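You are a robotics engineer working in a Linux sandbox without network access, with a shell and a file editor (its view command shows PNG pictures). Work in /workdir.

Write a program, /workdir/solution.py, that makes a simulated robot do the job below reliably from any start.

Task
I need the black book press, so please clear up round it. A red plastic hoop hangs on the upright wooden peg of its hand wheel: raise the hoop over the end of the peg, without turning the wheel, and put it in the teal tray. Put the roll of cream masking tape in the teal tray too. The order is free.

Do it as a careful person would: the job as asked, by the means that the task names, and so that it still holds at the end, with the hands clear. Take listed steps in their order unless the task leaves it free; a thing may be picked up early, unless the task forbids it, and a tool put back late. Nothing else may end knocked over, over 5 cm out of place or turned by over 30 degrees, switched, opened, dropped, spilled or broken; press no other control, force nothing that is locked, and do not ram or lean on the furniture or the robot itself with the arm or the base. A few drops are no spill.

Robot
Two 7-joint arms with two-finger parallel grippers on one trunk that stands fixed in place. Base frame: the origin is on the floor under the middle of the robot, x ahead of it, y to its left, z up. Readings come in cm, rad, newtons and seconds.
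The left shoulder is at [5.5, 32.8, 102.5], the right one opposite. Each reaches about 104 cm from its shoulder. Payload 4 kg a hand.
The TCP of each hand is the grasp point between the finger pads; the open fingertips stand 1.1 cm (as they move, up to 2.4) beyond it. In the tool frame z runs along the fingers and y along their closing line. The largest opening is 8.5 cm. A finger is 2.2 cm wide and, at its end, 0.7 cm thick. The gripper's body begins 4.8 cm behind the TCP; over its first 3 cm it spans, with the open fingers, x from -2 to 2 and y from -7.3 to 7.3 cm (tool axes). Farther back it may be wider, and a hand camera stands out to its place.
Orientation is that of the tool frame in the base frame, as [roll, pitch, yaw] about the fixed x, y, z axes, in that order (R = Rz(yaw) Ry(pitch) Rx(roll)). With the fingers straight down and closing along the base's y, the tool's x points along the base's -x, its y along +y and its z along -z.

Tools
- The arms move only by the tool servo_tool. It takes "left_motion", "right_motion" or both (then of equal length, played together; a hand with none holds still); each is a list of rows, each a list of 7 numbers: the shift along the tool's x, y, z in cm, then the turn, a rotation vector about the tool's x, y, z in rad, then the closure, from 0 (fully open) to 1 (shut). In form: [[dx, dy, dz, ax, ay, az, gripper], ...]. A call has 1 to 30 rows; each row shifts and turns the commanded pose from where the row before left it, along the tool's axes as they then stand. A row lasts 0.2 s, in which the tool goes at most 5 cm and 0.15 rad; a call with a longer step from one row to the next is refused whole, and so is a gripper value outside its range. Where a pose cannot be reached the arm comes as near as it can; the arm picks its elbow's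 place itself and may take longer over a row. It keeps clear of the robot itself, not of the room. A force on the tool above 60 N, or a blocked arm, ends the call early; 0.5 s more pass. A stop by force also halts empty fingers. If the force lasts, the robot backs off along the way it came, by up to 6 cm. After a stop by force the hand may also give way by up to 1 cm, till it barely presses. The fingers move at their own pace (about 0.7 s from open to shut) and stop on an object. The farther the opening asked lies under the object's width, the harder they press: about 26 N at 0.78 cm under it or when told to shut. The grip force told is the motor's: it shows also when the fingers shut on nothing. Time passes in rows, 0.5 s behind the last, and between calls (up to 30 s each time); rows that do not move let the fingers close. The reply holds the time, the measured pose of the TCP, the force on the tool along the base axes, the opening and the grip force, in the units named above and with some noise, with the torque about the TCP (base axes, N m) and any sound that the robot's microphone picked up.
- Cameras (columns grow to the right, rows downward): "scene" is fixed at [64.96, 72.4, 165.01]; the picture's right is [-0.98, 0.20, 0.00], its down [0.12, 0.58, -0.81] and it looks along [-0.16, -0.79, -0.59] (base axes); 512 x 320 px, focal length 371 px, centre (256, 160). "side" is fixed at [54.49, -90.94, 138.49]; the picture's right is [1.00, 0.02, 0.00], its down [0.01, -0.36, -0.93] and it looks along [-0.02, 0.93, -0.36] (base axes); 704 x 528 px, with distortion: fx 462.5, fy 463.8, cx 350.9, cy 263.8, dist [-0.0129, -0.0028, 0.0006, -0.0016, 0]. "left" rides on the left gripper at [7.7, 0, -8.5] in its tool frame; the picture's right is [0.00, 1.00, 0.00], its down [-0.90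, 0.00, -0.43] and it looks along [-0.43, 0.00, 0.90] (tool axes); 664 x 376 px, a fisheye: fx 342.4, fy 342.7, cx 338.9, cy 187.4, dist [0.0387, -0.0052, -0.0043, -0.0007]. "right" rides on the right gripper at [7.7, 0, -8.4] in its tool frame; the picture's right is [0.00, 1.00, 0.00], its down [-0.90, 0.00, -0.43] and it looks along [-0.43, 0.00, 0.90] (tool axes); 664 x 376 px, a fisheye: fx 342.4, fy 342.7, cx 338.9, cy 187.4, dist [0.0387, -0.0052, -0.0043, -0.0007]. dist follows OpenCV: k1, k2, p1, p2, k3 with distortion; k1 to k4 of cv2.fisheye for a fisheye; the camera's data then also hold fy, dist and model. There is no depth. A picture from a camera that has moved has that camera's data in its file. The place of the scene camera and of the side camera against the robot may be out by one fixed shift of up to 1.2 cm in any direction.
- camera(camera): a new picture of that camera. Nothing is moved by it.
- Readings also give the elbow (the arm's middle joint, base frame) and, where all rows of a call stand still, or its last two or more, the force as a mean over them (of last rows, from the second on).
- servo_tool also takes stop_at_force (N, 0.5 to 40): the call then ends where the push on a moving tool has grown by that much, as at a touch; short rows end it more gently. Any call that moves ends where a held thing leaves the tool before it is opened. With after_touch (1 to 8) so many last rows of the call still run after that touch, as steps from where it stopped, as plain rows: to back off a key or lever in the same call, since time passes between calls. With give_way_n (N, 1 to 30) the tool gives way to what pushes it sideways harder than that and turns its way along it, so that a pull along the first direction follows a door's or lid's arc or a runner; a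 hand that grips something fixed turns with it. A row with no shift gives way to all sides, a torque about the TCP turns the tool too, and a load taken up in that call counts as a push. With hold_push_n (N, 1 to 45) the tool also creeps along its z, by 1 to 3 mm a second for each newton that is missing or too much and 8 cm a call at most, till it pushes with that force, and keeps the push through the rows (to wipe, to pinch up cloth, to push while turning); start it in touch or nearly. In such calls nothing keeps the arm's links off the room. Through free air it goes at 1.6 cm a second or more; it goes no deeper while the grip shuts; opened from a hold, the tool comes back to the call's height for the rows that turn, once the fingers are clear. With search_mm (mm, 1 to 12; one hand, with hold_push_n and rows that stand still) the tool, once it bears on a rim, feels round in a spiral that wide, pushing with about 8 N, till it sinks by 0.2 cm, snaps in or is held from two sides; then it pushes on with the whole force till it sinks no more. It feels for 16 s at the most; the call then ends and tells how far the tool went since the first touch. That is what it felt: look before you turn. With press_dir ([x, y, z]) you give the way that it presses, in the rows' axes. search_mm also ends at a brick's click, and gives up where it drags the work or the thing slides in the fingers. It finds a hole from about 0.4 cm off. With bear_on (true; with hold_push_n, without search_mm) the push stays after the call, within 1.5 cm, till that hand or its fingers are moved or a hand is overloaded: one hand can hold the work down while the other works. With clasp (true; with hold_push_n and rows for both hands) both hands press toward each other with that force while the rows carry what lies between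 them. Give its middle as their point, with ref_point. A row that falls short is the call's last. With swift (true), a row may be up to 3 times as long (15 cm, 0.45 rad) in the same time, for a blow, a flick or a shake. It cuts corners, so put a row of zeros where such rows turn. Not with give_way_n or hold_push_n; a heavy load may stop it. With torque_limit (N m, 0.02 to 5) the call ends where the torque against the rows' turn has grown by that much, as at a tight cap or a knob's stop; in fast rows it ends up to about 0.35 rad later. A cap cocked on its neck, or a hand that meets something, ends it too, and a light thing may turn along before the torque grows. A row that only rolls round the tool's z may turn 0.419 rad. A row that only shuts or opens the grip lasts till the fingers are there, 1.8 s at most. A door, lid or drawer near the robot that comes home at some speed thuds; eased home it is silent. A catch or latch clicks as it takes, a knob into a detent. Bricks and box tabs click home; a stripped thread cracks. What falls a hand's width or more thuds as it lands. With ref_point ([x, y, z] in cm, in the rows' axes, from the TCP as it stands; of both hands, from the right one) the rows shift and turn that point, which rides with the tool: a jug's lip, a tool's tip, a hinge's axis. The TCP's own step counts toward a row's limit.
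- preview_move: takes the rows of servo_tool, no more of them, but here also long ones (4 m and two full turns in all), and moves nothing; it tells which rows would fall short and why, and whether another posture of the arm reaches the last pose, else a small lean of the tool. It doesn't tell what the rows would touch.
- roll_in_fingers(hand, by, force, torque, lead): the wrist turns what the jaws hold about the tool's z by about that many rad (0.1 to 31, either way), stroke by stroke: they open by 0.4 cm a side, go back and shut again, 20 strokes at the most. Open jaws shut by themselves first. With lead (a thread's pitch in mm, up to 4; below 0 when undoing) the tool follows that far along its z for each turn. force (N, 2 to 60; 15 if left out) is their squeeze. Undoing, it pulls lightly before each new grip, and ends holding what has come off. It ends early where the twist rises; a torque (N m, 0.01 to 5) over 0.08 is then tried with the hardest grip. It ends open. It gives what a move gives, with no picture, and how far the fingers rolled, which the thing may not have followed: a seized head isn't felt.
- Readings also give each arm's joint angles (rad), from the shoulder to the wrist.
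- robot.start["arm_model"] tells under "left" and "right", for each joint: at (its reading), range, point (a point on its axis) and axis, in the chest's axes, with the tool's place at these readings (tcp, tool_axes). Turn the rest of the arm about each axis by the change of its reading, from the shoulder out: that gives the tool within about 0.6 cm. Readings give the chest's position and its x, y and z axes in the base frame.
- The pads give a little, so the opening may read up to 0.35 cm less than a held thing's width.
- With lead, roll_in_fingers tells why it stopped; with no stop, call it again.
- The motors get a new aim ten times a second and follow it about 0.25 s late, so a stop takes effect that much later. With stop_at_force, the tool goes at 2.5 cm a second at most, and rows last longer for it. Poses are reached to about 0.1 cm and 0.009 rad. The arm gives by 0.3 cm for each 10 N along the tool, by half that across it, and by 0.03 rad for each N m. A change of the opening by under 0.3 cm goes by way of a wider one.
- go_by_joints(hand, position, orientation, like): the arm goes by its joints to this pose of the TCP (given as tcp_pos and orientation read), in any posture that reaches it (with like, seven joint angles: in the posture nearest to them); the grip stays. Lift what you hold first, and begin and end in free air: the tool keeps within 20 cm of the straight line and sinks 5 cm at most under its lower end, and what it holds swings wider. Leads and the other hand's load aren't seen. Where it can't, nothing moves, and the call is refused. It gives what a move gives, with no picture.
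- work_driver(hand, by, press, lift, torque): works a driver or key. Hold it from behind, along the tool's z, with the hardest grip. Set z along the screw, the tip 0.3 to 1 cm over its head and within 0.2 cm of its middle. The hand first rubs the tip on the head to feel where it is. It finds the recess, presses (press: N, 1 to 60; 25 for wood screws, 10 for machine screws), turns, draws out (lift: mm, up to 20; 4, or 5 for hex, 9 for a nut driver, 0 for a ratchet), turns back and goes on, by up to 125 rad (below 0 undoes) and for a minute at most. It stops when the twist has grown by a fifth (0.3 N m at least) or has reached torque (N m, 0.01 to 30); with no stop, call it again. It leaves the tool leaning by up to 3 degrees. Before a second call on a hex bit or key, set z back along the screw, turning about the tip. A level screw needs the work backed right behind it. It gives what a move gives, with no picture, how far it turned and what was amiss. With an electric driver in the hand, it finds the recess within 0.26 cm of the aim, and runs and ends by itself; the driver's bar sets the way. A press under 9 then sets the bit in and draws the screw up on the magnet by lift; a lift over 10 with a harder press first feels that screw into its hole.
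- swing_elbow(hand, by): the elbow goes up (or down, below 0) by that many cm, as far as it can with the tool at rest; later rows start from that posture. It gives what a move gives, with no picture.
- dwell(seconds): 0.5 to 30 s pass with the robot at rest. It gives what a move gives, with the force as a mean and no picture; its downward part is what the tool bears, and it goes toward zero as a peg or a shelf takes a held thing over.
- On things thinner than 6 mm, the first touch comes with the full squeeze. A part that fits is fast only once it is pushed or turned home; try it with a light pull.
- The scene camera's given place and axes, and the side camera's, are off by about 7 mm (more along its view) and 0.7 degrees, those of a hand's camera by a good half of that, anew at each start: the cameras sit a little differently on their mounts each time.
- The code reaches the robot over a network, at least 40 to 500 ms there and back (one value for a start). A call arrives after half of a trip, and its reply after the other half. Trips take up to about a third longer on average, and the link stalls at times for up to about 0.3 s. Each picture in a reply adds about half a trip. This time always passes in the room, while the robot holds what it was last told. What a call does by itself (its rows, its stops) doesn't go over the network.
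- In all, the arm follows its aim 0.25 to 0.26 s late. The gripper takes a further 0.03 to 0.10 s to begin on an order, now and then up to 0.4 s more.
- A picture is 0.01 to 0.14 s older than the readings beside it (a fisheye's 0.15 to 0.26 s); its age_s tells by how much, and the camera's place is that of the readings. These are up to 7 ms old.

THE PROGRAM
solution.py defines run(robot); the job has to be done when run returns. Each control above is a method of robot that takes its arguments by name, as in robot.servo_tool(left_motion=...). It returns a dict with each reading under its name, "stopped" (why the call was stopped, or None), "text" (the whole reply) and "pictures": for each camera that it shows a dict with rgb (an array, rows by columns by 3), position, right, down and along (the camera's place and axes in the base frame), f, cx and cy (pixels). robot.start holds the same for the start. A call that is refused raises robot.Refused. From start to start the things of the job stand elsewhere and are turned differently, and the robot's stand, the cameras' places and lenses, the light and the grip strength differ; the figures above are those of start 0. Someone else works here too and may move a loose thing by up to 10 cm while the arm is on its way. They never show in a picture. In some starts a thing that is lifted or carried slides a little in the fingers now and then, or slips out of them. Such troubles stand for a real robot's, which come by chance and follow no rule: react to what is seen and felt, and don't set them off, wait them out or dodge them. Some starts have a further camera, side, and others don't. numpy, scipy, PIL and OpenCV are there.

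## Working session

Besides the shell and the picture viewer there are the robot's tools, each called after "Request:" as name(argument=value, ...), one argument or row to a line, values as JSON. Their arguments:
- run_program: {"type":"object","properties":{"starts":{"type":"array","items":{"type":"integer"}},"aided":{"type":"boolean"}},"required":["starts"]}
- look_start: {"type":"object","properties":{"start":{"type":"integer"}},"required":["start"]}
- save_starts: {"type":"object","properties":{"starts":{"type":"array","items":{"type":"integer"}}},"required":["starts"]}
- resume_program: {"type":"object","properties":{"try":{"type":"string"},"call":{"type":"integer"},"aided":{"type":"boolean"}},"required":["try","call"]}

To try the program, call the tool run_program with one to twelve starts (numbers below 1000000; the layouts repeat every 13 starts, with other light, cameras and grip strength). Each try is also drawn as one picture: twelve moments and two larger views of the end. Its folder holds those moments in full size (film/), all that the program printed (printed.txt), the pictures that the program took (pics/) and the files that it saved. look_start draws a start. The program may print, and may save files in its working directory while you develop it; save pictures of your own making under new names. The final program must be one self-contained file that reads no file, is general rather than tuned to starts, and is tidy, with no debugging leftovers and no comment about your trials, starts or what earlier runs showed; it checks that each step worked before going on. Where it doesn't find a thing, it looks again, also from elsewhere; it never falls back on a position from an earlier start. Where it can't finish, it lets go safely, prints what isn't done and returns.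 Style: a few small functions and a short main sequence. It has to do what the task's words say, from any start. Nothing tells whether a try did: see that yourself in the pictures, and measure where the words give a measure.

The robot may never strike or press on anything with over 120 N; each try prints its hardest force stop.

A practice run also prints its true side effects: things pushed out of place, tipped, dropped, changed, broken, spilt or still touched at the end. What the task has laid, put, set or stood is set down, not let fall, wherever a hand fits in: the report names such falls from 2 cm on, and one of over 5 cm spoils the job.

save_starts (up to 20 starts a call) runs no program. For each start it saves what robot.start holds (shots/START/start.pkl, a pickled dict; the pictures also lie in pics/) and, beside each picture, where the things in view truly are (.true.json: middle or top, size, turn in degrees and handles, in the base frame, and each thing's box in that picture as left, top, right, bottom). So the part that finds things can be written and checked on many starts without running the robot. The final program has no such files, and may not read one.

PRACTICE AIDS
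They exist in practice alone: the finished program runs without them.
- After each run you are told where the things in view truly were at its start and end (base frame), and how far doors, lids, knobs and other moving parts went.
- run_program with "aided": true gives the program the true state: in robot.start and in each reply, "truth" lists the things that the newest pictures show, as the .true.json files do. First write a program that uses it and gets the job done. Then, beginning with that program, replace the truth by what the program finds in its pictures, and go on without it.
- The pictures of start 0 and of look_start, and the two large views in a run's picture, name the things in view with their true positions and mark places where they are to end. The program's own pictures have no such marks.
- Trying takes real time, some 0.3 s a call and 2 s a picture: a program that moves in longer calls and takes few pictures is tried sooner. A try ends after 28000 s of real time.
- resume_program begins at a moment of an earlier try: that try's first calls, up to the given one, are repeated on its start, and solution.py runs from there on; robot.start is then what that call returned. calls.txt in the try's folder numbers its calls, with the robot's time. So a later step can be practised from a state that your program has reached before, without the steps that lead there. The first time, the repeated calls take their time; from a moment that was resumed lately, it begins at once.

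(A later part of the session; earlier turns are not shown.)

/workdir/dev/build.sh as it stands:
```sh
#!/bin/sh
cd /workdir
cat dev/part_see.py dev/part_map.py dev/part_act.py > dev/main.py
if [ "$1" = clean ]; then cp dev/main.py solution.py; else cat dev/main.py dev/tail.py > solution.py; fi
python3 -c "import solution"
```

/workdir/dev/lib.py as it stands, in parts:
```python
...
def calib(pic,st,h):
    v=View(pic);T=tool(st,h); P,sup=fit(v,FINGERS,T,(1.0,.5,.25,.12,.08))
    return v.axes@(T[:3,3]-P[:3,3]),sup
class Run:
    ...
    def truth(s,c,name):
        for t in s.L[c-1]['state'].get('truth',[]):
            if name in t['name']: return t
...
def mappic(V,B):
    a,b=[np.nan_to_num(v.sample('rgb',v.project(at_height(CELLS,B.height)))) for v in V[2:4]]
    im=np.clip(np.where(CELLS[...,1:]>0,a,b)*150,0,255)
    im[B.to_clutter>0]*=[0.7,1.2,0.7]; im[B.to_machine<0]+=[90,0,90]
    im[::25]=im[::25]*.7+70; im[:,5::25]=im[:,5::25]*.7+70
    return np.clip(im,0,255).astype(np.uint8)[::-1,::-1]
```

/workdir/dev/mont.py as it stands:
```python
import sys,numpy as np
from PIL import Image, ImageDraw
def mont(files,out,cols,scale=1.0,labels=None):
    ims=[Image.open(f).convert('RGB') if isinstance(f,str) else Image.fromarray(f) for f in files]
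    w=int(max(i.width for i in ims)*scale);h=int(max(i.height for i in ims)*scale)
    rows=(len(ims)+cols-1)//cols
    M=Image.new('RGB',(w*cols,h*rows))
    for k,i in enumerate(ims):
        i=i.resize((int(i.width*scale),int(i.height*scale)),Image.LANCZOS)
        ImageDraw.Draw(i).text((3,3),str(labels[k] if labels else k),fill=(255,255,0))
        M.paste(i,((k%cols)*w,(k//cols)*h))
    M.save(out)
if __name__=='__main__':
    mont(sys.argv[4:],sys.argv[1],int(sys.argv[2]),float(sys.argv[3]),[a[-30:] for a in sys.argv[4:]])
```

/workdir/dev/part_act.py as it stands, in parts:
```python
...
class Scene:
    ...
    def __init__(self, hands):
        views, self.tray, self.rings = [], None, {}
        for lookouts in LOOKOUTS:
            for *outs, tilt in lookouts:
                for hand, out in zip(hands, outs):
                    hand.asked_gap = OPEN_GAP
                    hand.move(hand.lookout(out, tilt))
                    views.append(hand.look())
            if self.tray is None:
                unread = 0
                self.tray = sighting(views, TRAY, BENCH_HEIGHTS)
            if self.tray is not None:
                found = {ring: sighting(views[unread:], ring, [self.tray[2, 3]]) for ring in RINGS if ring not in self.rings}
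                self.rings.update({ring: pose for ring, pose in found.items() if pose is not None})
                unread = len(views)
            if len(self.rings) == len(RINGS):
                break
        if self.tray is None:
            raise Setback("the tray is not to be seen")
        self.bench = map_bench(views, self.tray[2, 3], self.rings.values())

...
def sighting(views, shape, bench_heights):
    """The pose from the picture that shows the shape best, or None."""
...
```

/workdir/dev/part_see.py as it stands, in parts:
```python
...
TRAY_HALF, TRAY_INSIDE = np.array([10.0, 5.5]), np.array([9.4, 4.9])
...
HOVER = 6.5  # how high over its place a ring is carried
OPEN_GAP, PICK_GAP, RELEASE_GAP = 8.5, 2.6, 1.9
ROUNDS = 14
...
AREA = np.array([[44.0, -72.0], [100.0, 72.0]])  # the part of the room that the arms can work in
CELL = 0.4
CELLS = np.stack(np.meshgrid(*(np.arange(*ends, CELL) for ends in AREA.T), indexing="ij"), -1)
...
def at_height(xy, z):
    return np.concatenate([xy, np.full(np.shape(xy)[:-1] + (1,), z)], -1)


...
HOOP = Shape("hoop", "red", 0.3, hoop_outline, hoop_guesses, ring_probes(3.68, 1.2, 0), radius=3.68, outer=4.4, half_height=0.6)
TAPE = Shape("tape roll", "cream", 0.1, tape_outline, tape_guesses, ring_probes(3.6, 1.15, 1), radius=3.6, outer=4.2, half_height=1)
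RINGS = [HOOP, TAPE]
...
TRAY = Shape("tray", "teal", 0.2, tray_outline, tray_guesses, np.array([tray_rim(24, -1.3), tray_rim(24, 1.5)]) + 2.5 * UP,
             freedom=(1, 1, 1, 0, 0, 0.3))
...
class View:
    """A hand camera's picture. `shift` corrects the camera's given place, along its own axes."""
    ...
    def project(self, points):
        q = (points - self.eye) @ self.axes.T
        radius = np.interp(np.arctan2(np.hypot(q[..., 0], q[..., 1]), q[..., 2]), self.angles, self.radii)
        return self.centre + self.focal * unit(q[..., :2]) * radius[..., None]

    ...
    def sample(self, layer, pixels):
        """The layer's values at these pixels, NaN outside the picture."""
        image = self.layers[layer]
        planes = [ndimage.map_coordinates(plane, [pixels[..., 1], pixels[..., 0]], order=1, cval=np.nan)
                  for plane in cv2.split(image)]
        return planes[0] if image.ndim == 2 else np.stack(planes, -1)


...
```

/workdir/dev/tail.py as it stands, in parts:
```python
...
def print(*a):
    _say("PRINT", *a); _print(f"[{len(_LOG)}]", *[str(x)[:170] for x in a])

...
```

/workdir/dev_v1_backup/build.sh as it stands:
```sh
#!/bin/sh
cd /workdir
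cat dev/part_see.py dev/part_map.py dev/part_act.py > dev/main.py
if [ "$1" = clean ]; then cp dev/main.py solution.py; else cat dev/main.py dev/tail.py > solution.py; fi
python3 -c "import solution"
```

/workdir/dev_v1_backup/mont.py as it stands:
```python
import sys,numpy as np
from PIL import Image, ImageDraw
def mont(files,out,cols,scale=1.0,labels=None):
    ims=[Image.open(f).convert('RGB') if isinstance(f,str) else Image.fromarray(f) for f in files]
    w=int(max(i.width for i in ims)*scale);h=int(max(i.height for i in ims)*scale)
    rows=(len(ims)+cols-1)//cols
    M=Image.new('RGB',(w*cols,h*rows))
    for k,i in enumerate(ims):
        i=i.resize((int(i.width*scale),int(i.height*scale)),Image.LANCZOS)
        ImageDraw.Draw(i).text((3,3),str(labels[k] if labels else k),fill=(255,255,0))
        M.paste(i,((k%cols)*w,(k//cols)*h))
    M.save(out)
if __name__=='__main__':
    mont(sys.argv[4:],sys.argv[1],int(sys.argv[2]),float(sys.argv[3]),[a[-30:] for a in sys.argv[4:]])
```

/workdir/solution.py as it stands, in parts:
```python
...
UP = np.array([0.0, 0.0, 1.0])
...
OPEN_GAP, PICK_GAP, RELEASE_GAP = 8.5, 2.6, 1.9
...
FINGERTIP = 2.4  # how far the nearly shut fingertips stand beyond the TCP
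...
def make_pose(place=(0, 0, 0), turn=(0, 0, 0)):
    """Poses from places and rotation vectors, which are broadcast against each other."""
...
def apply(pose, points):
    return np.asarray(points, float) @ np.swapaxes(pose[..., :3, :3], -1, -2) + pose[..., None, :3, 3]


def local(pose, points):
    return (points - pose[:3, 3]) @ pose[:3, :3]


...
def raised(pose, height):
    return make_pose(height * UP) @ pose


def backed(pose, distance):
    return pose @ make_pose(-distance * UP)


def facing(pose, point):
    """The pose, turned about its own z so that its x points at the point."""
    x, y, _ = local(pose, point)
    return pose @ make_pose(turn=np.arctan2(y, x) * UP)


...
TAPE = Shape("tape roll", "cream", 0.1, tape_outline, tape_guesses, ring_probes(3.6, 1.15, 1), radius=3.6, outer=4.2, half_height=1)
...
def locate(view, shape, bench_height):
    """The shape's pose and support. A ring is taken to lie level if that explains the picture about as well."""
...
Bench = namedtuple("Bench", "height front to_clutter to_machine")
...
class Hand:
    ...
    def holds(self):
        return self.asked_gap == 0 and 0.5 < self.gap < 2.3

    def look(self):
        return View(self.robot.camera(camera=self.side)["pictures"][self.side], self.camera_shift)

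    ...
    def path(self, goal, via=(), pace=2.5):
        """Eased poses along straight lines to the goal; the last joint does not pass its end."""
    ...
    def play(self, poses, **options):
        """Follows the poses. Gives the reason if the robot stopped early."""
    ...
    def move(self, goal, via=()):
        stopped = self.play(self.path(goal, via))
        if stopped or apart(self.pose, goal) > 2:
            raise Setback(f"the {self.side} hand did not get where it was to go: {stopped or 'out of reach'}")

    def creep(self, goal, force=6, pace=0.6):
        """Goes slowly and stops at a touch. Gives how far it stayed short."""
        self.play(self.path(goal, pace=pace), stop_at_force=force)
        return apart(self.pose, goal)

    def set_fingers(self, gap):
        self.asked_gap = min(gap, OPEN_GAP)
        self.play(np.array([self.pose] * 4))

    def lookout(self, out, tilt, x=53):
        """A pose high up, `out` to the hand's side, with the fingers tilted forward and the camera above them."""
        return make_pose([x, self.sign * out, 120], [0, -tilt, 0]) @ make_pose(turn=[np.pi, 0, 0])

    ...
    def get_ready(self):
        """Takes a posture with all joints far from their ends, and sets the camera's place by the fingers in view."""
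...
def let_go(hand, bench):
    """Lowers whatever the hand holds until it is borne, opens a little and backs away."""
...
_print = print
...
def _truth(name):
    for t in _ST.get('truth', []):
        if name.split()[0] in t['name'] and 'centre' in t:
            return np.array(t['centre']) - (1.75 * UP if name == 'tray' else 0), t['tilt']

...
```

View /workdir/dev/m1.png

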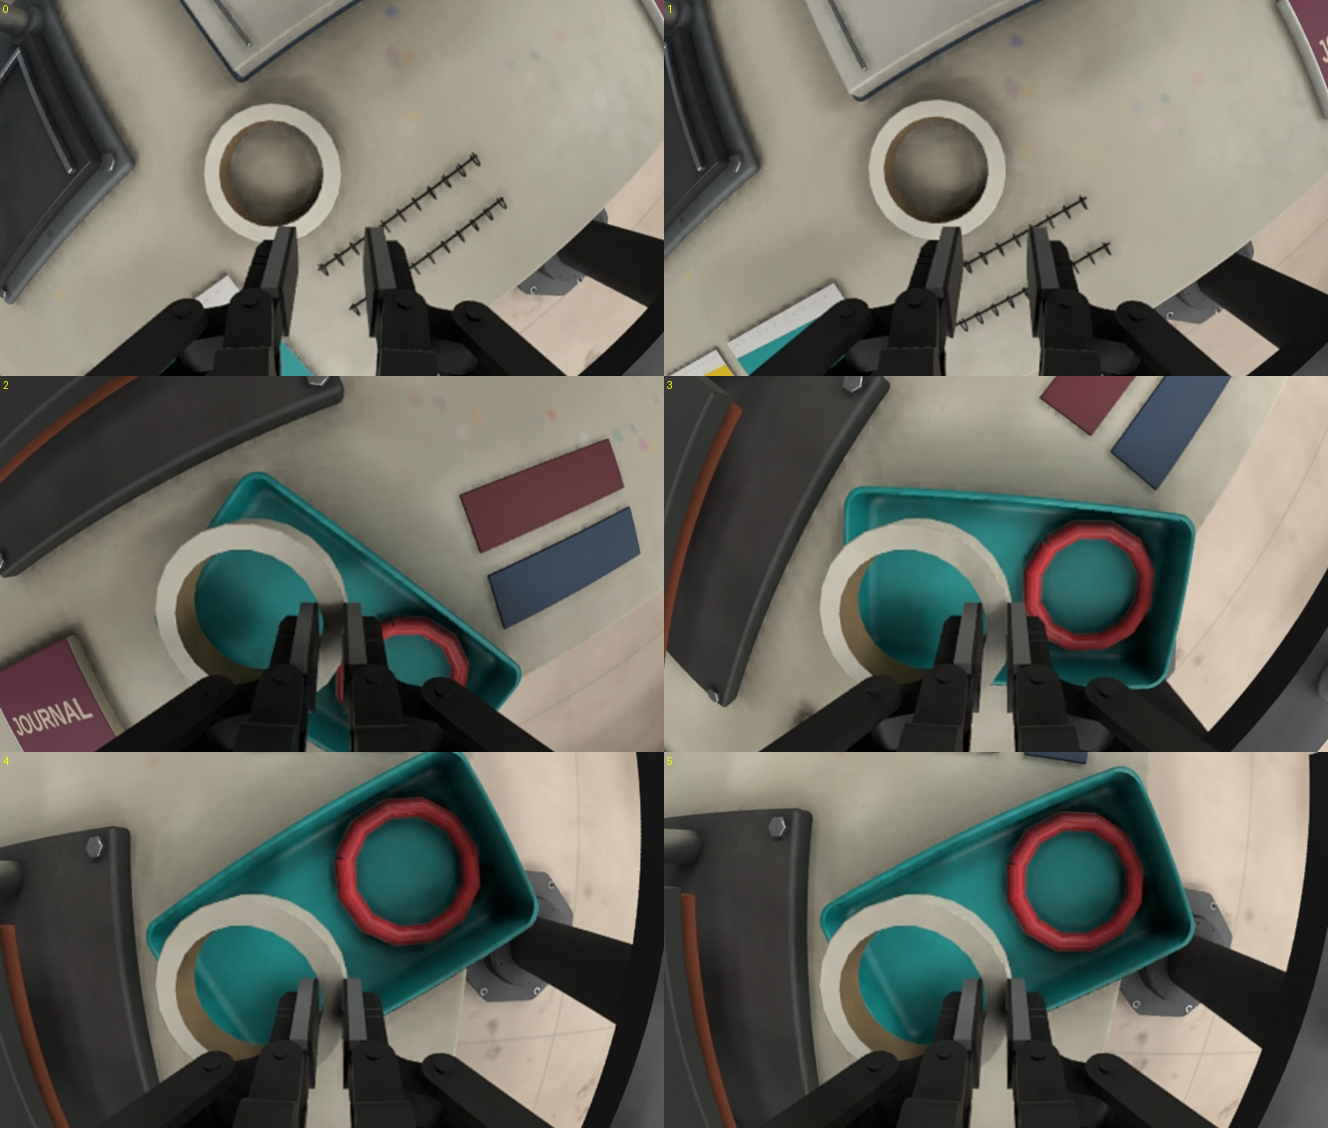

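```bash
cd /workdir && cat > dev/exp1.py <<'E'

def _exp(robot):
    global grips
    hands = [Hand(robot, "left"), Hand(robot, "right")]
    hand = hands[0]; hand.get_ready()
    hand.move(hand.lookout(22, 0.6)); v = hand.look()
    seen, s = locate(v, TAPE, 86)
    for tilt, az in ((0, 200), (20, 260), (10, 260), (20, 250), (0, 255), (20, 240), (15, 245), (0, 230)):
        t = np.radians(tilt)
        at_wall = make_pose([TAPE.radius, 0, 0], [t, 0, 0]) @ make_pose(turn=[0, np.pi, 0])
        cands = [seen @ make_pose(turn=np.radians(az) * UP) @ make_pose([TAPE.radius, 0, 0], [sg * t, 0, 0]) @ make_pose(turn=[0, np.pi, 0]) @ make_pose((0.75 - 0.9 * t - FINGERTIP) * UP, f * np.pi * UP) for f in (-.5, .5) for sg in (1, -1)]
        goal = max(cands, key=lambda p: p[0, 2] + p[0, 0])
        grip = np.linalg.inv(facing(seen, apply(goal, [1.4 * UP])[0])) @ goal
        hand.asked_gap = PICK_GAP
        hand.move(backed(goal, 8))
        seen2, s = locate(hand.look(), TAPE, 86)
        goal = make_pose(seen2[:3, 3] - seen[:3, 3]) @ goal
        hand.move(backed(goal, 4)); hand.creep(goal); hand.set_fingers(0)
        out = []
        def note():
            hand.look(); c, tl = _truth('tape')
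            out.append(f"g{hand.gap:.2f} {local(hand.pose, c).round(1)} t{tl}")
        note()
        hand.move(raised(hand.pose, 2.5)); note()
        hand.set_fingers(0); hand.set_fingers(0); hand.set_fingers(0); note()
        _print(tilt, az, *out, sep=' | ')
        let_go(hand, Bench(86, 50, 0, 0))
        seen, s = locate(hand.look(), TAPE, 86)
_run = _exp
E
dev/build.sh && cat dev/exp1.py >> solution.py
```

```text
(no output)
```

Request:
run_program(
  starts=[0,5],
  aided=true,
)

```text
start 0: the program ran to its end; ended at 214 s after 147 calls; force stops 0; side effects: none; picture: runs/007_start0/film.png
truly, at the start (base frame, cm): plastic hoop middle [69.6, -3.0, 111.2], turned 90.0 degrees; finished tray top [59.3, -28.9, 86.4], turned 71.0 degrees; masking tape roll middle [59.7, 15.0, 87.0], turned 70.0 degrees; binding wire middle [53.8, 28.2, 86.5], turned -90.0 degrees; binding wire middle [57.3, 28.2, 86.5], turned -90.0 degrees; finished tray middle [59.3, -28.9, 87.7], turned 71.0 degrees; song page block middle [55.3, 47.2, 86.2], turned -90.0 degrees; leather bookmark middle [53.8, -52.8, 86.1], turned -90.0 degrees; leather bookmark middle [59.3, -52.8, 86.1], turned -90.0 degrees; glued journal middle [57.3, -8.8, 86.7], turned -90.0 degrees; sketch page block middle [55.3, 64.2, 86.2], turned -90.0 degrees
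truly, at the end (base frame, cm): plastic hoop middle [69.6, -3.0, 111.2], turned 90.0 degrees; finished tray top [59.3, -28.9, 86.4], turned 71.0 degrees; masking tape roll middle [68.2, 15.8, 87.0], turned 37.0 degrees; book press platen middle [79.3, -3.0, 97.1], slid to 0.0 (shut 0.0, open 5.9); binding wire middle [57.3, 28.2, 86.5], turned -90.0 degrees; book press rubber pad middle [79.3, -3.0, 95.3], slid to -0.0 (shut 0.0, open 1.2); binding wire middle [53.8, 28.2, 86.5], turned -90.0 degrees; book press crank wheel middle [78.5, -3.0, 111.3], turned to 0.0 degrees (shut 0.0, open 1080.0); glued journal middle [57.3, -8.8, 86.7], turned -90.0 degrees; finished tray middle [59.3, -28.9, 87.7], turned 71.0 degrees; wire closer ram middle [82.3, 45.0, 95.9], slid to 0.0 (shut 0.0, open 3.2); leather bookmark middle [53.8, -52.8, 86.1], turned -90.0 degrees; song page block middle [55.3, 47.2, 86.2], turned -90.0 degrees; leather bookmark middle [59.3, -52.8, 86.1], turned -90.0 degrees; wire closer lever middle [85.1, 45.0, 114.8], turned to -0.0 degrees (shut 0.0, open 60.0)
truly, parts that move: wire closer lever turns from 0 (shut) to 60 (open) degrees: -0 at the start, -0 to -0 on the way, -0 at the end; wire closer ram slides from 0 (shut) to 32 (open) mm: 0 at the start, 0 to 0 on the way, 0 at the end; book press crank wheel turns from 0 (shut) to 1080 (open) degrees: 0 at the start, 0 to 0 on the way, 0 at the end; book press platen slides from 0 (shut) to 59 (open) mm: 0 at the start, 0 to 0 on the way, 0 at the end; book press rubber pad slides from 0 (shut) to 12 (open) mm: -0 at the start, -0 to -0 on the way, -0 at the end; card stock cupboard door turns from 0 (shut) to 110 (open) degrees: 0 at the start, 0 to 0 on the way, 0 at the end
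0 | 200 | g0.00 [  0.8 -11.6   1.4] t0 | g0.00 [  0.7 -11.5   4. ] t0 | g0.00 [  0.8 -11.5   4. ] t0
20 | 260 | g1.39 [-0.2 -3.4  1.9] t0 | g1.39 [-0.2 -3.4  1.9] t0 | g1.31 [-0.2 -3.4  1.9] t0
10 | 260 | g1.19 [ 0.  -3.4  1.7] t1 | g0.01 [-0.3 -3.6  4.3] t0 | g0.01 [-0.3 -3.6  4.3] t0
20 | 250 | g1.33 [-0.2 -3.3  1.9] t1 | g1.33 [-0.2 -3.4  1.9] t1 | g1.33 [-0.2 -3.4  1.9] t1
0 | 255 | g1.05 [-0.1 -3.4  1.5] t0 | g1.05 [-0.1 -3.4  1.6] t0 | g1.01 [-0.1 -3.4  1.5] t0
20 | 240 | g1.52 [-0.1 -3.4  1.8] t1 | g1.52 [-0.2 -3.3  1.8] t1 | g1.52 [-0.2 -3.4  1.8] t1
15 | 245 | g1.26 [-0.1 -3.4  1.9] t1 | g1.26 [-0.1 -3.4  1.8] t1 | g1.26 [-0.1 -3.4  1.8] t1
0 | 230 | g1.38 [-0.  -3.4  2. ] t0 | g1.35 [ 0.  -3.4  2. ] t1 | g1.35 [ 0.  -3.4  1.9] t1

start 5: the program ran to its end; ended at 220 s after 148 calls; force stops 0; side effects: none; picture: runs/007_start5/film.png
truly, at the start (base frame, cm): plastic hoop middle [74.6, -8.0, 111.2], turned 90.0 degrees; finished tray top [61.9, -16.2, 86.4], turned 94.0 degrees; masking tape roll middle [66.4, 20.4, 87.0], turned 160.0 degrees; leather bookmark middle [58.8, -37.7, 86.1], turned -90.0 degrees; binding wire middle [58.8, 43.3, 86.5], turned -90.0 degrees; binding wire middle [62.3, 43.3, 86.5], turned -90.0 degrees; leather bookmark middle [64.3, -37.7, 86.1], turned -90.0 degrees; finished tray middle [61.9, -16.2, 87.7], turned 94.0 degrees
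truly, at the end (base frame, cm): plastic hoop middle [74.6, -8.0, 111.2], turned 90.0 degrees; finished tray top [61.9, -16.2, 86.4], turned 94.0 degrees; masking tape roll middle [65.2, 18.7, 87.0], turned 156.0 degrees; glued journal middle [62.4, 6.1, 86.7], turned -91.0 degrees; binding wire middle [62.3, 43.3, 86.5], turned -90.0 degrees; binding wire middle [58.8, 43.3, 86.5], turned -90.0 degrees; book press platen middle [84.3, -8.0, 97.1], slid to 0.0 (shut 0.0, open 5.9); book press rubber pad middle [84.3, -8.0, 95.3], slid to -0.0 (shut 0.0, open 1.2); finished tray middle [61.9, -16.2, 87.7], turned 94.0 degrees; wire closer ram middle [87.3, 40.0, 95.9], slid to 0.0 (shut 0.0, open 3.2); book press crank wheel middle [83.5, -8.0, 111.3], turned to 0.0 degrees (shut 0.0, open 1080.0); leather bookmark middle [58.8, -37.7, 86.1], turned -90.0 degrees; leather bookmark middle [64.3, -37.7, 86.1], turned -90.0 degrees; wire closer lever middle [90.1, 40.0, 114.8], turned to -0.0 degrees (shut 0.0, open 60.0)
truly, parts that move: wire closer lever turns from 0 (shut) to 60 (open) degrees: -0 at the start, -0 to -0 on the way, -0 at the end; book press crank wheel turns from 0 (shut) to 1080 (open) degrees: 0 at the start, 0 to 0 on the way, 0 at the end; wire closer ram slides from 0 (shut) to 32 (open) mm: 0 at the start, 0 to 0 on the way, 0 at the end; book press platen slides from 0 (shut) to 59 (open) mm: 0 at the start, 0 to 0 on the way, 0 at the end; book press rubber pad slides from 0 (shut) to 12 (open) mm: -0 at the start, -0 to -0 on the way, -0 at the end
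0 | 200 | g1.50 [-0.  -3.4  1.7] t0 | g1.50 [-0.  -3.4  1.7] t0 | g1.50 [-0.1 -3.5  1.6] t0
20 | 260 | g1.53 [-0.2 -3.4  2. ] t1 | g1.53 [-0.2 -3.4  2. ] t1 | g1.53 [-0.1 -3.4  2. ] t1
10 | 260 | g1.39 [-0.  -3.4  1.8] t1 | g1.39 [-0.1 -3.4  1.8] t1 | g1.39 [-0.  -3.4  1.8] t1
20 | 250 | g1.63 [-0.2 -3.4  1.9] t1 | g0.01 [-1.1 -3.4  4.3] t0 | g0.01 [-1.1 -3.4  4.3] t0
0 | 255 | g1.39 [ 0.1 -3.4  2.2] t0 | g1.39 [ 0.1 -3.5  2.2] t0 | g1.39 [ 0.1 -3.5  2.2] t0
20 | 240 | g1.57 [-0.2 -3.3  2.1] t0 | g1.57 [-0.2 -3.4  2. ] t0 | g1.57 [-0.2 -3.4  2. ] t0
15 | 245 | g1.57 [-0.2 -3.4  2.5] t0 | g1.57 [-0.2 -3.5  2.5] t1 | g1.57 [-0.2 -3.5  2.4] t1
0 | 230 | g1.28 [-0.1 -3.4  1.7] t0 | g1.28 [-0.1 -3.4  1.8] t0 | g1.28 [-0.1 -3.4  1.8] t0
```

```bash
cd /workdir && cat > dev/t13.py <<'E'
from lib import *
for n in ('007_start0','007_start5'):
    R=Run(n)
    for i,l in enumerate(R.L):
        if l['call']=='servo_tool' and l['args']['left_motion'][-1][-1]==1 and R.L[i-1]['call']=='servo_tool' and R.L[i-1]['args']['left_motion'][-1][-1]<1:
            a,b=R.L[i-1]['state'],l['state']; t0=R.truth(i-2,'tape'); t1=R.truth(i+2,'tape')
            print(i+1,a['left_tcp_pos'],a['left_force'],'->',b['left_tcp_pos'],b['left_force'],b['left_finger_gap'],t0['centre'],t0['yaw'],t1['centre'],t1['yaw'], str(R.L[i+2]['text']).split('\n')[-1][:50])
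E
python3 dev/t13.py; grep see runs/007_start5/debug.txt | cut -c1-100
```

```text
10 [56.41, 13.62, 88.43] [-0.2, 0.2, -0.2] -> [56.38, 13.56, 88.41] [0.2, -0.3, 1.1] 0.0 [59.7, 15.0, 87.0] 70.0 [67.5, 16.8, 87.0] 66.0 chest axes: [[1.0, 0.0, 0.0], [0.0, 1.0, 0.0], [0.
27 [66.48, 13.26, 88.83] [0.5, -0.5, -0.1] -> [66.48, 13.26, 88.86] [-1.1, 0.0, -0.2] 1.39 [67.5, 16.8, 87.0] 66.0 [67.5, 16.5, 87.0] 64.0 chest axes: [[1.0, 0.0, 0.0], [0.0, 1.0, 0.0], [0.
45 [66.83, 13.11, 88.73] [0.2, 0.3, -0.5] -> [66.78, 13.01, 88.76] [0.0, -0.5, 0.2] 1.19 [67.5, 16.6, 87.0] 64.0 [67.7, 16.3, 87.1] 61.0 chest axes: [[1.0, 0.0, 0.0], [0.0, 1.0, 0.0], [0.
62 [66.28, 13.43, 88.88] [-0.3, 0.0, -0.1] -> [66.27, 13.43, 88.87] [0.1, -0.3, -0.4] 1.33 [67.9, 16.5, 87.0] 54.0 [67.9, 16.4, 87.0] 54.0 chest axes: [[1.0, 0.0, 0.0], [0.0, 1.0, 0.0], [0.
80 [67.18, 12.87, 88.49] [-0.6, 0.0, -0.5] -> [67.17, 12.87, 88.51] [0.2, -0.1, 0.3] 1.05 [67.9, 16.4, 87.0] 54.0 [68.0, 16.2, 87.0] 53.0 chest axes: [[1.0, 0.0, 0.0], [0.0, 1.0, 0.0], [0.
98 [65.96, 13.34, 88.8] [0.6, 0.3, 0.2] -> [65.98, 13.36, 88.84] [0.3, 0.2, -0.4] 1.52 [68.0, 16.2, 87.0] 53.0 [68.1, 16.1, 87.1] 51.0 chest axes: [[1.0, 0.0, 0.0], [0.0, 1.0, 0.0], [0.
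116 [66.28, 12.85, 88.82] [-0.1, -0.4, 0.2] -> [66.29, 12.84, 88.82] [-0.6, 0.2, 0.7] 1.26 [68.0, 16.1, 87.0] 51.0 [68.1, 15.8, 87.0] 48.0 chest axes: [[1.0, 0.0, 0.0], [0.0, 1.0, 0.0], [0.
134 [66.09, 12.7, 88.99] [1.8, -0.5, 4.8] -> [66.1, 13.15, 88.98] [-1.0, 4.5, 6.2] 1.38 [68.1, 15.8, 87.0] 48.0 [68.3, 15.8, 87.0] 38.0 chest axes: [[1.0, 0.0, 0.0], [0.0, 1.0, -0.0001],
10 [62.9, 19.02, 88.67] [0.9, -0.4, -0.1] -> [62.9, 19.01, 88.67] [0.5, -0.5, 0.2] 1.5 [66.4, 20.4, 87.0] 160.0 [66.1, 20.2, 87.0] 159.0 chest axes: [[1.0, 0.0, 0.0], [0.0, 1.0, 0.0], [0.
28 [64.87, 16.72, 89.01] [0.8, -0.3, -0.3] -> [64.88, 16.77, 89.04] [0.3, -0.5, -0.2] 1.53 [66.0, 20.2, 87.0] 159.0 [66.0, 20.0, 87.1] 159.0 chest axes: [[1.0, 0.0, 0.0], [0.0, 1.0, 0.0], [0.
46 [65.07, 16.48, 88.9] [-0.4, -0.3, 0.1] -> [65.07, 16.48, 88.89] [-0.5, 0.4, 0.1] 1.39 [66.0, 20.0, 87.0] 157.0 [65.9, 19.8, 87.1] 157.0 chest axes: [[1.0, 0.0, 0.0], [0.0, 1.0, 0.0], [0.
64 [64.09, 16.62, 88.95] [0.4, 0.0, -1.0] -> [64.07, 16.57, 89.0] [-0.8, -0.2, 0.1] 1.63 [65.9, 19.8, 87.0] 158.0 [65.7, 19.6, 87.1] 159.0 chest axes: [[1.0, 0.0, 0.0], [0.0, 1.0, 0.0], [0.
81 [64.76, 16.06, 89.2] [0.1, -0.4, 0.4] -> [64.75, 16.05, 89.21] [0.1, -0.4, -0.1] 1.39 [65.6, 19.6, 87.0] 156.0 [65.7, 19.3, 87.0] 154.0 chest axes: [[1.0, 0.0, 0.0], [0.0, 1.0, 0.0], [0.
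99 [63.28, 16.4, 89.02] [-0.6, 0.1, 0.4] -> [63.26, 16.37, 89.02] [0.3, -0.7, 0.4] 1.57 [65.7, 19.3, 87.0] 154.0 [65.4, 19.0, 87.0] 155.0 chest axes: [[1.0, 0.0, 0.0], [0.0, 1.0, 0.0], [0.
117 [63.6, 15.91, 89.45] [0.6, 0.1, 0.8] -> [63.42, 15.93, 89.48] [-1.3, 0.9, 0.8] 1.57 [65.5, 19.1, 87.0] 155.0 [65.3, 18.8, 87.0] 155.0 chest axes: [[1.0, 0.0, 0.0], [0.0, 1.0, 0.0], [0.
135 [63.04, 16.06, 88.73] [0.0, -0.8, 0.3] -> [63.03, 16.06, 88.73] [0.3, -0.4, 0.2] 1.28 [65.3, 18.9, 87.0] 155.0 [65.2, 18.7, 87.0] 156.0 chest axes: [[1.0, 0.0, 0.0], [0.0, 1.0, 0.0], [0.
[5]   see tape roll: 0.97 at [66.56 20.35 87.6 ] tilt 0 err [ 0.16 -0.05  0.6 ] truetilt 0
[7]   see tape roll: 0.97 at [66.3  20.28 86.96] tilt 0 err [-0.1  -0.12 -0.04] truetilt 0
[23]   see tape roll: 0.99 at [65.99 20.12 86.97] tilt 0 err [-0.01 -0.08 -0.03] truetilt 0
[25]   see tape roll: 0.98 at [66.11 20.19 87.05] tilt 0 err [ 0.11 -0.01  0.05] truetilt 0
[41]   see tape roll: 0.93 at [66.07 19.91 87.04] tilt 0 err [ 0.07 -0.09  0.04] truetilt 0
[43]   see tape roll: 0.97 at [66.07 19.91 87.02] tilt 0 err [ 0.07 -0.09  0.02] truetilt 0
[59]   see tape roll: 0.98 at [65.99 19.77 86.98] tilt 0 err [ 0.09 -0.03 -0.02] truetilt 0
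[61]   see tape roll: 0.97 at [65.94 19.76 87.03] tilt 0 err [ 0.04 -0.04  0.03] truetilt 0
[76]   see tape roll: 0.92 at [65.71 19.51 87.  ] tilt 0 err [ 0.11 -0.09  0.  ] truetilt 0
[78]   see tape roll: 0.96 at [65.62 19.54 86.89] tilt 0 err [ 0.02 -0.06 -0.11] truetilt 0
[94]   see tape roll: 0.99 at [65.71 19.25 86.95] tilt 0 err [ 0.01 -0.05 -0.05] truetilt 0
[96]   see tape roll: 0.99 at [65.66 19.24 87.06] tilt 0 err [-0.04 -0.06  0.06] truetilt 0
[112]   see tape roll: 0.92 at [65.55 18.99 86.99] tilt 0 err [ 0.05 -0.11 -0.01] truetilt 0
[114]   see tape roll: 0.98 at [65.51 18.99 87.05] tilt 0 err [ 0.01 -0.11  0.05] truetilt 0
[130]   see tape roll: 0.97 at [65.38 18.81 87.04] tilt 0 err [ 0.08 -0.09  0.04] truetilt 0
[132]   see tape roll: 0.97 at [65.28 18.86 86.96] tilt 0 err [-0.02 -0.04 -0.04] truetilt 0
[148]   see tape roll: 0.99 at [65.18 18.6  86.98] tilt 0 err [-0.02 -0.1  -0.02] truetilt 0
```

```bash
cd /workdir && grep -B0 -A1 "STOPPED" runs/007_start5/debug.txt | grep creep | cut -c1-70 | head -12; sed -i 's/ring_probes(3.6, 1.15, 1), radius=3.6/ring_probes(3.55, 1.15, 1), radius=3.4/; s/8.5, 2.6, 1.9/8.5, 2.8, 1.9/' dev/part_see.py; cat > dev/exp1.py <<'E'

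def _exp(robot):
    hands = [Hand(robot, "left"), Hand(robot, "right")]
    hand = hands[0]; hand.get_ready()
    hand.move(hand.lookout(22, 0.6)); v = hand.look()
    seen, s = locate(v, TAPE, 86)
    for tilt in (0, 20, 10):
      out = []
      for k, az in enumerate(range(225, 265, 4)):
        t = np.radians(tilt)
        def pose():
            cands = [seen @ make_pose(turn=np.radians(az) * UP) @ make_pose([TAPE.radius, 0, 0], [sg * t, 0, 0]) @ make_pose(turn=[0, np.pi, 0]) @ make_pose((0.75 - 0.9 * t - FINGERTIP) * UP, f * np.pi * UP) for f in (-.5, .5) for sg in (1, -1)]
            return max(cands, key=lambda p: p[0, 2] + p[0, 0])
        while True:
            hand.asked_gap = PICK_GAP
            if k == 0 or lost:
                hand.move(raised(hand.pose, 1)); hand.move(backed(pose(), 8)); seen, s = locate(hand.look(), TAPE, 86)
                hand.move(backed(pose(), 4)); hand.creep(pose())
            else:
                hand.set_fingers(PICK_GAP); hand.creep(pose())
            hand.set_fingers(0); lost = not hand.holds()
            if not lost: break
            hand.set_fingers(PICK_GAP); hand.move(backed(hand.pose, 8)); seen, s = locate(hand.look(), TAPE, 86)
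        g0 = hand.gap; p0 = hand.pose
        seen = make_pose(p0[:3, 3] - pose()[:3, 3]) @ seen; seen[2, 3] = 87
        hand.play(np.concatenate([hand.path(raised(p0, 1.8), pace=0.8), [raised(p0, 1.8)] * 12]))
        g1 = hand.gap; lost = not hand.holds() or abs(g1 - g0) > .15
        hand.creep(p0, 4)
        out.append(f"{g0:.2f}" + (f">{g1:.2f}" if abs(g1 - g0) > .1 else ""))
        if lost or k == 9: hand.set_fingers(PICK_GAP); hand.move(backed(hand.pose, 5))
      _print(tilt, *out)
_run = _exp
E
dev/build.sh && cat dev/exp1.py >> solution.py
```

```text
[19]   creep left to [62.87 19.04 86.9 ] short 1.77 gap 1.5 q [ 0.05  
[37]   creep left to [64.86 16.78 86.9 ] short 2.24 gap 1.42 q [ 0.21 
[55]   creep left to [65.08 16.49 86.9 ] short 1.98 gap 1.39 q [ 0.21 
[74]   creep left to [62.43 17.19 96.1 ] short 0.06 gap 1.88 q [ 0.12 
[80]   creep left to [64.69 16.07 88.54] short 0.66 gap 2.58 q [ 0.21 
[90]   creep left to [64.82 16.08 86.9 ] short 2.29 gap 1.39 q [ 0.22 
[108]   creep left to [63.25 16.39 86.9 ] short 2.12 gap 1.57 q [ 0.07
[116]   creep left to [63.55 15.93 88.87] short 0.58 gap 2.55 q [ 0.14
[126]   creep left to [63.46 15.94 86.9 ] short 2.54 gap 1.57 q [ 0.14
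[144]   creep left to [62.98 16.02 86.9 ] short 1.83 gap 1.28 q [ 0.18
```

Request:
run_program(
  starts=[0,5,8],
  aided=true,
)

```text
start 0: the program ran to its end; ended at 340 s after 185 calls; force stops 0; side effects: none; picture: runs/008_start0/film.png
truly, at the start (base frame, cm): plastic hoop middle [69.6, -3.0, 111.2], turned 90.0 degrees; finished tray top [59.3, -28.9, 86.4], turned 71.0 degrees; masking tape roll middle [59.7, 15.0, 87.0], turned 70.0 degrees; binding wire middle [53.8, 28.2, 86.5], turned -90.0 degrees; binding wire middle [57.3, 28.2, 86.5], turned -90.0 degrees; finished tray middle [59.3, -28.9, 87.7], turned 71.0 degrees; song page block middle [55.3, 47.2, 86.2], turned -90.0 degrees; leather bookmark middle [53.8, -52.8, 86.1], turned -90.0 degrees; leather bookmark middle [59.3, -52.8, 86.1], turned -90.0 degrees; glued journal middle [57.3, -8.8, 86.7], turned -90.0 degrees; sketch page block middle [55.3, 64.2, 86.2], turned -90.0 degrees
truly, at the end (base frame, cm): plastic hoop middle [69.6, -3.0, 111.2], turned 90.0 degrees; finished tray top [59.3, -28.9, 86.4], turned 71.0 degrees; masking tape roll middle [61.6, 14.8, 87.0], turned 41.0 degrees; binding wire middle [57.3, 28.2, 86.5], turned -90.0 degrees; binding wire middle [53.8, 28.2, 86.5], turned -90.0 degrees; glued journal middle [57.3, -8.8, 86.7], turned -90.0 degrees; book press rubber pad middle [79.3, -3.0, 95.3], slid to -0.0 (shut 0.0, open 1.2); book press platen middle [79.3, -3.0, 97.1], slid to 0.0 (shut 0.0, open 5.9); book press crank wheel middle [78.5, -3.0, 111.3], turned to 0.0 degrees (shut 0.0, open 1080.0); finished tray middle [59.3, -28.9, 87.7], turned 71.0 degrees; song page block middle [55.3, 47.2, 86.2], turned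 -90.0 degrees; leather bookmark middle [53.8, -52.8, 86.1], turned -90.0 degrees; leather bookmark middle [59.3, -52.8, 86.1], turned -90.0 degrees; wire closer ram middle [82.3, 45.0, 95.9], slid to 0.0 (shut 0.0, open 3.2)
truly, parts that move: wire closer lever turns from 0 (shut) to 60 (open) degrees: -0 at the start, -0 to -0 on the way, -0 at the end; wire closer ram slides from 0 (shut) to 32 (open) mm: 0 at the start, 0 to 0 on the way, 0 at the end; book press crank wheel turns from 0 (shut) to 1080 (open) degrees: 0 at the start, 0 to 0 on the way, 0 at the end; book press platen slides from 0 (shut) to 59 (open) mm: 0 at the start, 0 to 0 on the way, 0 at the end; book press rubber pad slides from 0 (shut) to 12 (open) mm: -0 at the start, -0 to -0 on the way, -0 at the end; card stock cupboard door turns from 0 (shut) to 110 (open) degrees: 0 at the start, 0 to 0 on the way, 0 at the end
0 1.03 1.19>0.01 1.29 1.43 1.47 1.56 1.58 1.54 1.53>0.00 1.26
20 1.33 1.50 1.55 1.60 1.63 1.59 1.59 1.33 1.12 1.25
10 1.53 1.61 1.56 1.50 1.40 1.28>0.05 1.29 1.40 1.51 1.55

start 5: the program ran to its end; ended at 338 s after 180 calls; force stops 0; side effects: none; picture: runs/008_start5/film.png
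truly, at the start (base frame, cm): plastic hoop middle [74.6, -8.0, 111.2], turned 90.0 degrees; finished tray top [61.9, -16.2, 86.4], turned 94.0 degrees; masking tape roll middle [66.4, 20.4, 87.0], turned 160.0 degrees; leather bookmark middle [58.8, -37.7, 86.1], turned -90.0 degrees; binding wire middle [58.8, 43.3, 86.5], turned -90.0 degrees; binding wire middle [62.3, 43.3, 86.5], turned -90.0 degrees; leather bookmark middle [64.3, -37.7, 86.1], turned -90.0 degrees; finished tray middle [61.9, -16.2, 87.7], turned 94.0 degrees
truly, at the end (base frame, cm): plastic hoop middle [74.6, -8.0, 111.2], turned 90.0 degrees; finished tray top [61.9, -16.2, 86.4], turned 94.0 degrees; masking tape roll middle [66.0, 19.6, 87.0], turned 156.0 degrees; glued journal middle [62.3, 6.0, 86.7], turned -90.0 degrees; binding wire middle [62.3, 43.3, 86.5], turned -90.0 degrees; binding wire middle [58.8, 43.3, 86.5], turned -90.0 degrees; book press rubber pad middle [84.3, -8.0, 95.3], slid to -0.0 (shut 0.0, open 1.2); book press platen middle [84.3, -8.0, 97.1], slid to 0.0 (shut 0.0, open 5.9); wire closer ram middle [87.3, 40.0, 95.9], slid to 0.0 (shut 0.0, open 3.2); finished tray middle [61.9, -16.2, 87.7], turned 94.0 degrees; leather bookmark middle [58.8, -37.7, 86.1], turned -90.0 degrees; book press crank wheel middle [83.5, -8.0, 111.3], turned to 0.0 degrees (shut 0.0, open 1080.0); leather bookmark middle [64.3, -37.7, 86.1], turned -90.0 degrees; wire closer lever middle [90.1, 40.0, 114.8], turned to -0.0 degrees (shut 0.0, open 60.0)
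truly, parts that move: wire closer lever turns from 0 (shut) to 60 (open) degrees: -0 at the start, -0 to -0 on the way, -0 at the end; book press crank wheel turns from 0 (shut) to 1080 (open) degrees: 0 at the start, 0 to 0 on the way, 0 at the end; wire closer ram slides from 0 (shut) to 32 (open) mm: 0 at the start, 0 to 0 on the way, 0 at the end; book press platen slides from 0 (shut) to 59 (open) mm: 0 at the start, 0 to 0 on the way, 0 at the end; book press rubber pad slides from 0 (shut) to 12 (open) mm: -0 at the start, -0 to -0 on the way, -0 at the end
0 1.06 1.00 1.17 1.33 1.43 1.49 1.55 1.58 1.47 1.28
20 1.13 1.36 1.49 1.57 1.61 1.64>0.01 1.62 1.64 1.59 1.45
10 1.03 1.16 1.27 1.39 1.49>0.00 1.52 1.56 1.59 1.55 1.46>1.34

start 8: the program ran to its end; ended at 129 s after 62 calls; force stops 0; side effects: none; picture: runs/008_start8/film.png
truly, at the start (base frame, cm): plastic hoop middle [69.6, -3.0, 111.2], turned 90.0 degrees; finished tray top [56.4, -13.7, 86.4], turned 20.0 degrees; masking tape roll middle [70.7, 18.0, 87.0], turned 147.0 degrees; leather bookmark middle [53.8, -35.9, 86.1], turned -90.0 degrees; binding wire middle [53.8, 45.1, 86.5], turned -90.0 degrees; leather bookmark middle [59.3, -35.9, 86.1], turned -90.0 degrees; binding wire middle [57.3, 45.1, 86.5], turned -90.0 degrees; finished tray middle [56.4, -13.7, 87.7], turned 20.0 degrees; glued journal middle [57.3, 8.1, 86.7], turned -90.0 degrees; song page block middle [55.3, 64.1, 86.2], turned -90.0 degrees
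truly, at the end (base frame, cm): plastic hoop middle [69.6, -3.0, 111.2], turned 90.0 degrees; finished tray top [56.4, -13.7, 86.4], turned 20.0 degrees; masking tape roll middle [70.4, 18.0, 87.0], turned 149.0 degrees; glued journal middle [57.3, 8.1, 86.7], turned -90.0 degrees; book press platen middle [79.3, -3.0, 97.1], slid to 0.0 (shut 0.0, open 5.9); book press rubber pad middle [79.3, -3.0, 95.3], slid to -0.0 (shut 0.0, open 1.2); book press crank wheel middle [78.5, -3.0, 111.3], turned to 0.0 degrees (shut 0.0, open 1080.0); binding wire middle [57.3, 45.1, 86.5], turned -90.0 degrees; leather bookmark middle [53.8, -35.9, 86.1], turned -90.0 degrees; wire closer ram middle [82.3, 45.0, 95.9], slid to 0.0 (shut 0.0, open 3.2); binding wire middle [53.8, 45.1, 86.5], turned -90.0 degrees; leather bookmark middle [59.3, -35.9, 86.1], turned -90.0 degrees; finished tray middle [56.4, -13.7, 87.7], turned 20.0 degrees; wire closer lever middle [85.1, 45.0, 114.8], turned to -0.0 degrees (shut 0.0, open 60.0)
truly, parts that move: wire closer lever turns from 0 (shut) to 60 (open) degrees: -0 at the start, -0 to -0 on the way, -0 at the end; wire closer ram slides from 0 (shut) to 32 (open) mm: 0 at the start, 0 to 0 on the way, 0 at the end; book press crank wheel turns from 0 (shut) to 1080 (open) degrees: 0 at the start, 0 to 0 on the way, 0 at the end; book press platen slides from 0 (shut) to 59 (open) mm: 0 at the start, 0 to 0 on the way, 0 at the end; book press rubber pad slides from 0 (shut) to 12 (open) mm: -0 at the start, -0 to -0 on the way, -0 at the end
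0 1.44 1.49 1.55 1.54 1.53 1.40 1.25 1.28 1.08 1.10
Traceback (most recent call last):
  File "solution.py", line 773, in run
    _run(_Spy(robot))
    ~~~~^^^^^^^^^^^^^
  File "solution.py", line 795, in _exp
    hand.move(raised(hand.pose, 1)); hand.move(backed(pose(), 8)); seen, s = locate(hand.look(), TAPE, 86)
                                     ~~~~~~~~~^^^^^^^^^^^^^^^^^^^
  File "solution.py", line 383, in move
    raise Setback(f"the {self.side} hand did not get where it was to go: {stopped or 'out of reach'}")
<run_path>.Setback: the left hand did not get where it was to go: out of reach
```

```bash
cd /workdir && cat > dev/part_map.py <<'E'


Bench = namedtuple("Bench", "height front to_clutter to_machine")


def signed_distance(mask):
    return CELL * (ndimage.distance_transform_edt(~mask) - ndimage.distance_transform_edt(mask))


def look_up(grid, points):
    return ndimage.map_coordinates(grid, np.moveaxis((points[..., :2] - AREA[0]) / CELL, -1, 0), order=1, mode="nearest")


def box(depth, width):
    return np.ones((int(depth / CELL) | 1, int(width / CELL) | 1), np.uint8)


def read_bench(view, height):
    """The cells that this picture shows as bare bench, as floor, and as brightly coloured flat things."""
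    top = np.nan_to_num(view.sample("rgb", view.project(at_height(CELLS, height)))) + 0.01
    light = top.mean(-1)
    tint = top / light[..., None]
    plain = (ndimage.gaussian_gradient_magnitude(np.log(light), 0.8) < 0.035) & (light > 0.5) & (np.ptp(tint, axis=-1) < 0.5)
    plain = ndimage.binary_opening(plain, iterations=2)
    if not plain[CELLS[..., 0] > 58].any():
        return np.zeros((3,) + plain.shape, bool)
    off = ndimage.uniform_filter(tint, (3, 3, 1)) - np.median(tint[plain & (CELLS[..., 0] > 58)], 0)
    floor = plain & (off[..., 0] - off[..., 1] > 0.03)
    vivid = np.uint8((np.linalg.norm(off, axis=-1) > 0.4) & (light > 0.2))
    vivid = cv2.morphologyEx(cv2.morphologyEx(vivid, cv2.MORPH_CLOSE, box(2.4, 0.4)), cv2.MORPH_OPEN, box(3.2, 3.2))
    return plain & (off[..., 2] - off[..., 0] < 0.05), floor, vivid > 0


def map_bench(views, tray, rings):
    """The bench's front edge, and how far each cell is from clutter (the rings apart) and from the machines."""
    height = tray[2, 3]
    bare, floor, vivid = np.sum([read_bench(view, height) for view in views], 0)
    front = CELLS[np.argmax(np.cumsum(np.sum(2 * floor - bare, 1))), 0, 0]
    bare = bare > 0
    for ring in (ring for ring in rings if ring[2, 3] < height + 2):
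        bare |= np.linalg.norm(CELLS - ring[:2, 3], axis=-1) < 5.2
    from_tray = np.max(abs(local(tray, at_height(CELLS, height))[..., :2]) - TRAY_HALF, -1)
    free = bare | np.where(from_tray < 4, from_tray < 0.4, vivid > 0)
    bulky = cv2.morphologyEx(np.uint8(~free), cv2.MORPH_OPEN, box(13, 5))
    machines = np.logical_or.accumulate(bulky, 0) & ~free
    return Bench(height, front, signed_distance(~bare), signed_distance(machines))
E
sed -i 's/map_bench(views, self.tray\[2, 3\], self.rings.values())/map_bench(views, self.tray, self.rings.values())/' dev/part_act.py; dev/build.sh
cat > dev/t11.py <<'E'
from lib import *
import os,glob
def load(n):
    cache=f'/workdir/dev/cache_{n}.pkl'
    if os.path.exists(cache): return pickle.load(open(cache,'rb'))
    L=pickle.load(open(f'/workdir/runs/{n}/log.pkl','rb'))
    if 'call' in L[0]:
        R=Run(n); pics=[(p,R.sh[h]) for l in R.L[6:14] for h,p in l['pictures'].items() if h in R.sh]
    else:
        sh={h:calib(L[k]['pictures'][h],L[k]['state'],h)[0] for h,k in (('left',1),('right',2))}
        pics=[(r['pictures'][h],sh[h]) for r in L[1:5] for h in r['pictures'] if h in sh]
    V=[View(*p) for p in pics]
    tray=sighting(V,TRAY,[86]); rings=[sighting(V,r,[86]) for r in RINGS]
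    pickle.dump((pics,tray,rings),open(cache,'wb')); return pics,tray,rings
if __name__=='__main__':
    names=sys.argv[1:] or ['003_start2']+[f'004_start{s}' for s in (0,1,3,4,9,11,12)]+['005_start0','006_start9','006_start2','006_start12']
    ims=[]
    for n in names:
        pics,tray,rings=load(n); V=[View(*p) for p in pics]
        B=map_bench(V,tray,[r for r in rings if r is not None]); ims.append(mappic(V,B))
        px=round((rings[0][0,3]-69.6)/5)*5+79.3; py=round((rings[0][1,3]+3)/5)*5-3
        worst=[]
        for a,b in ((-15,15),(-55,-35),(36.5,58.5)):
            m=(CELLS[...,0]>px-9.3)&(CELLS[...,0]<px+5)&(CELLS[...,1]>py+a)&(CELLS[...,1]<py+b)
            worst.append(B.to_machine[m].max())
        infront=(CELLS[...,0]<px-9.3)
        print(n,'front',round(B.front-(px-30.8),1),'missed',np.array(worst),'overreach',round(px-9.3-CELLS[...,0][B.to_machine<0].min(),1))
    mont(ims,'/workdir/dev/m1.png',3,1.4,names)
E
python3 dev/t11.py
```

```text
003_start2 front -1.5 missed [-1.26  0.4   1.2 ] overreach 2.2
004_start0 front -1.3 missed [-0.8  0.4  0.4] overreach 1.6
004_start1 front -1.5 missed [-1.2  -1.44  0.57] overreach 3.4
004_start3 front -1.3 missed [-1.2  3.2  0.4] overreach 3.2
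004_start4 front -1.3 missed [-0.8   0.4   0.57] overreach 2.0
004_start9 front -1.1 missed [ 0.4  -0.57 -0.4 ] overreach 2.6
004_start11 front -0.9 missed [-0.4  0.4  0.4] overreach 2.0
004_start12 front -1.5 missed [-1.13 -0.57 -0.4 ] overreach 3.8
005_start0 front -1.3 missed [-0.8  -0.57  0.57] overreach 1.6
006_start9 front -1.1 missed [-0.4 -0.8  0.4] overreach 2.2
006_start2 front -1.5 missed [-1.13  0.4   1.2 ] overreach 1.8
006_start12 front -1.1 missed [-1.13  3.6  -0.4 ] overreach 3.4
```

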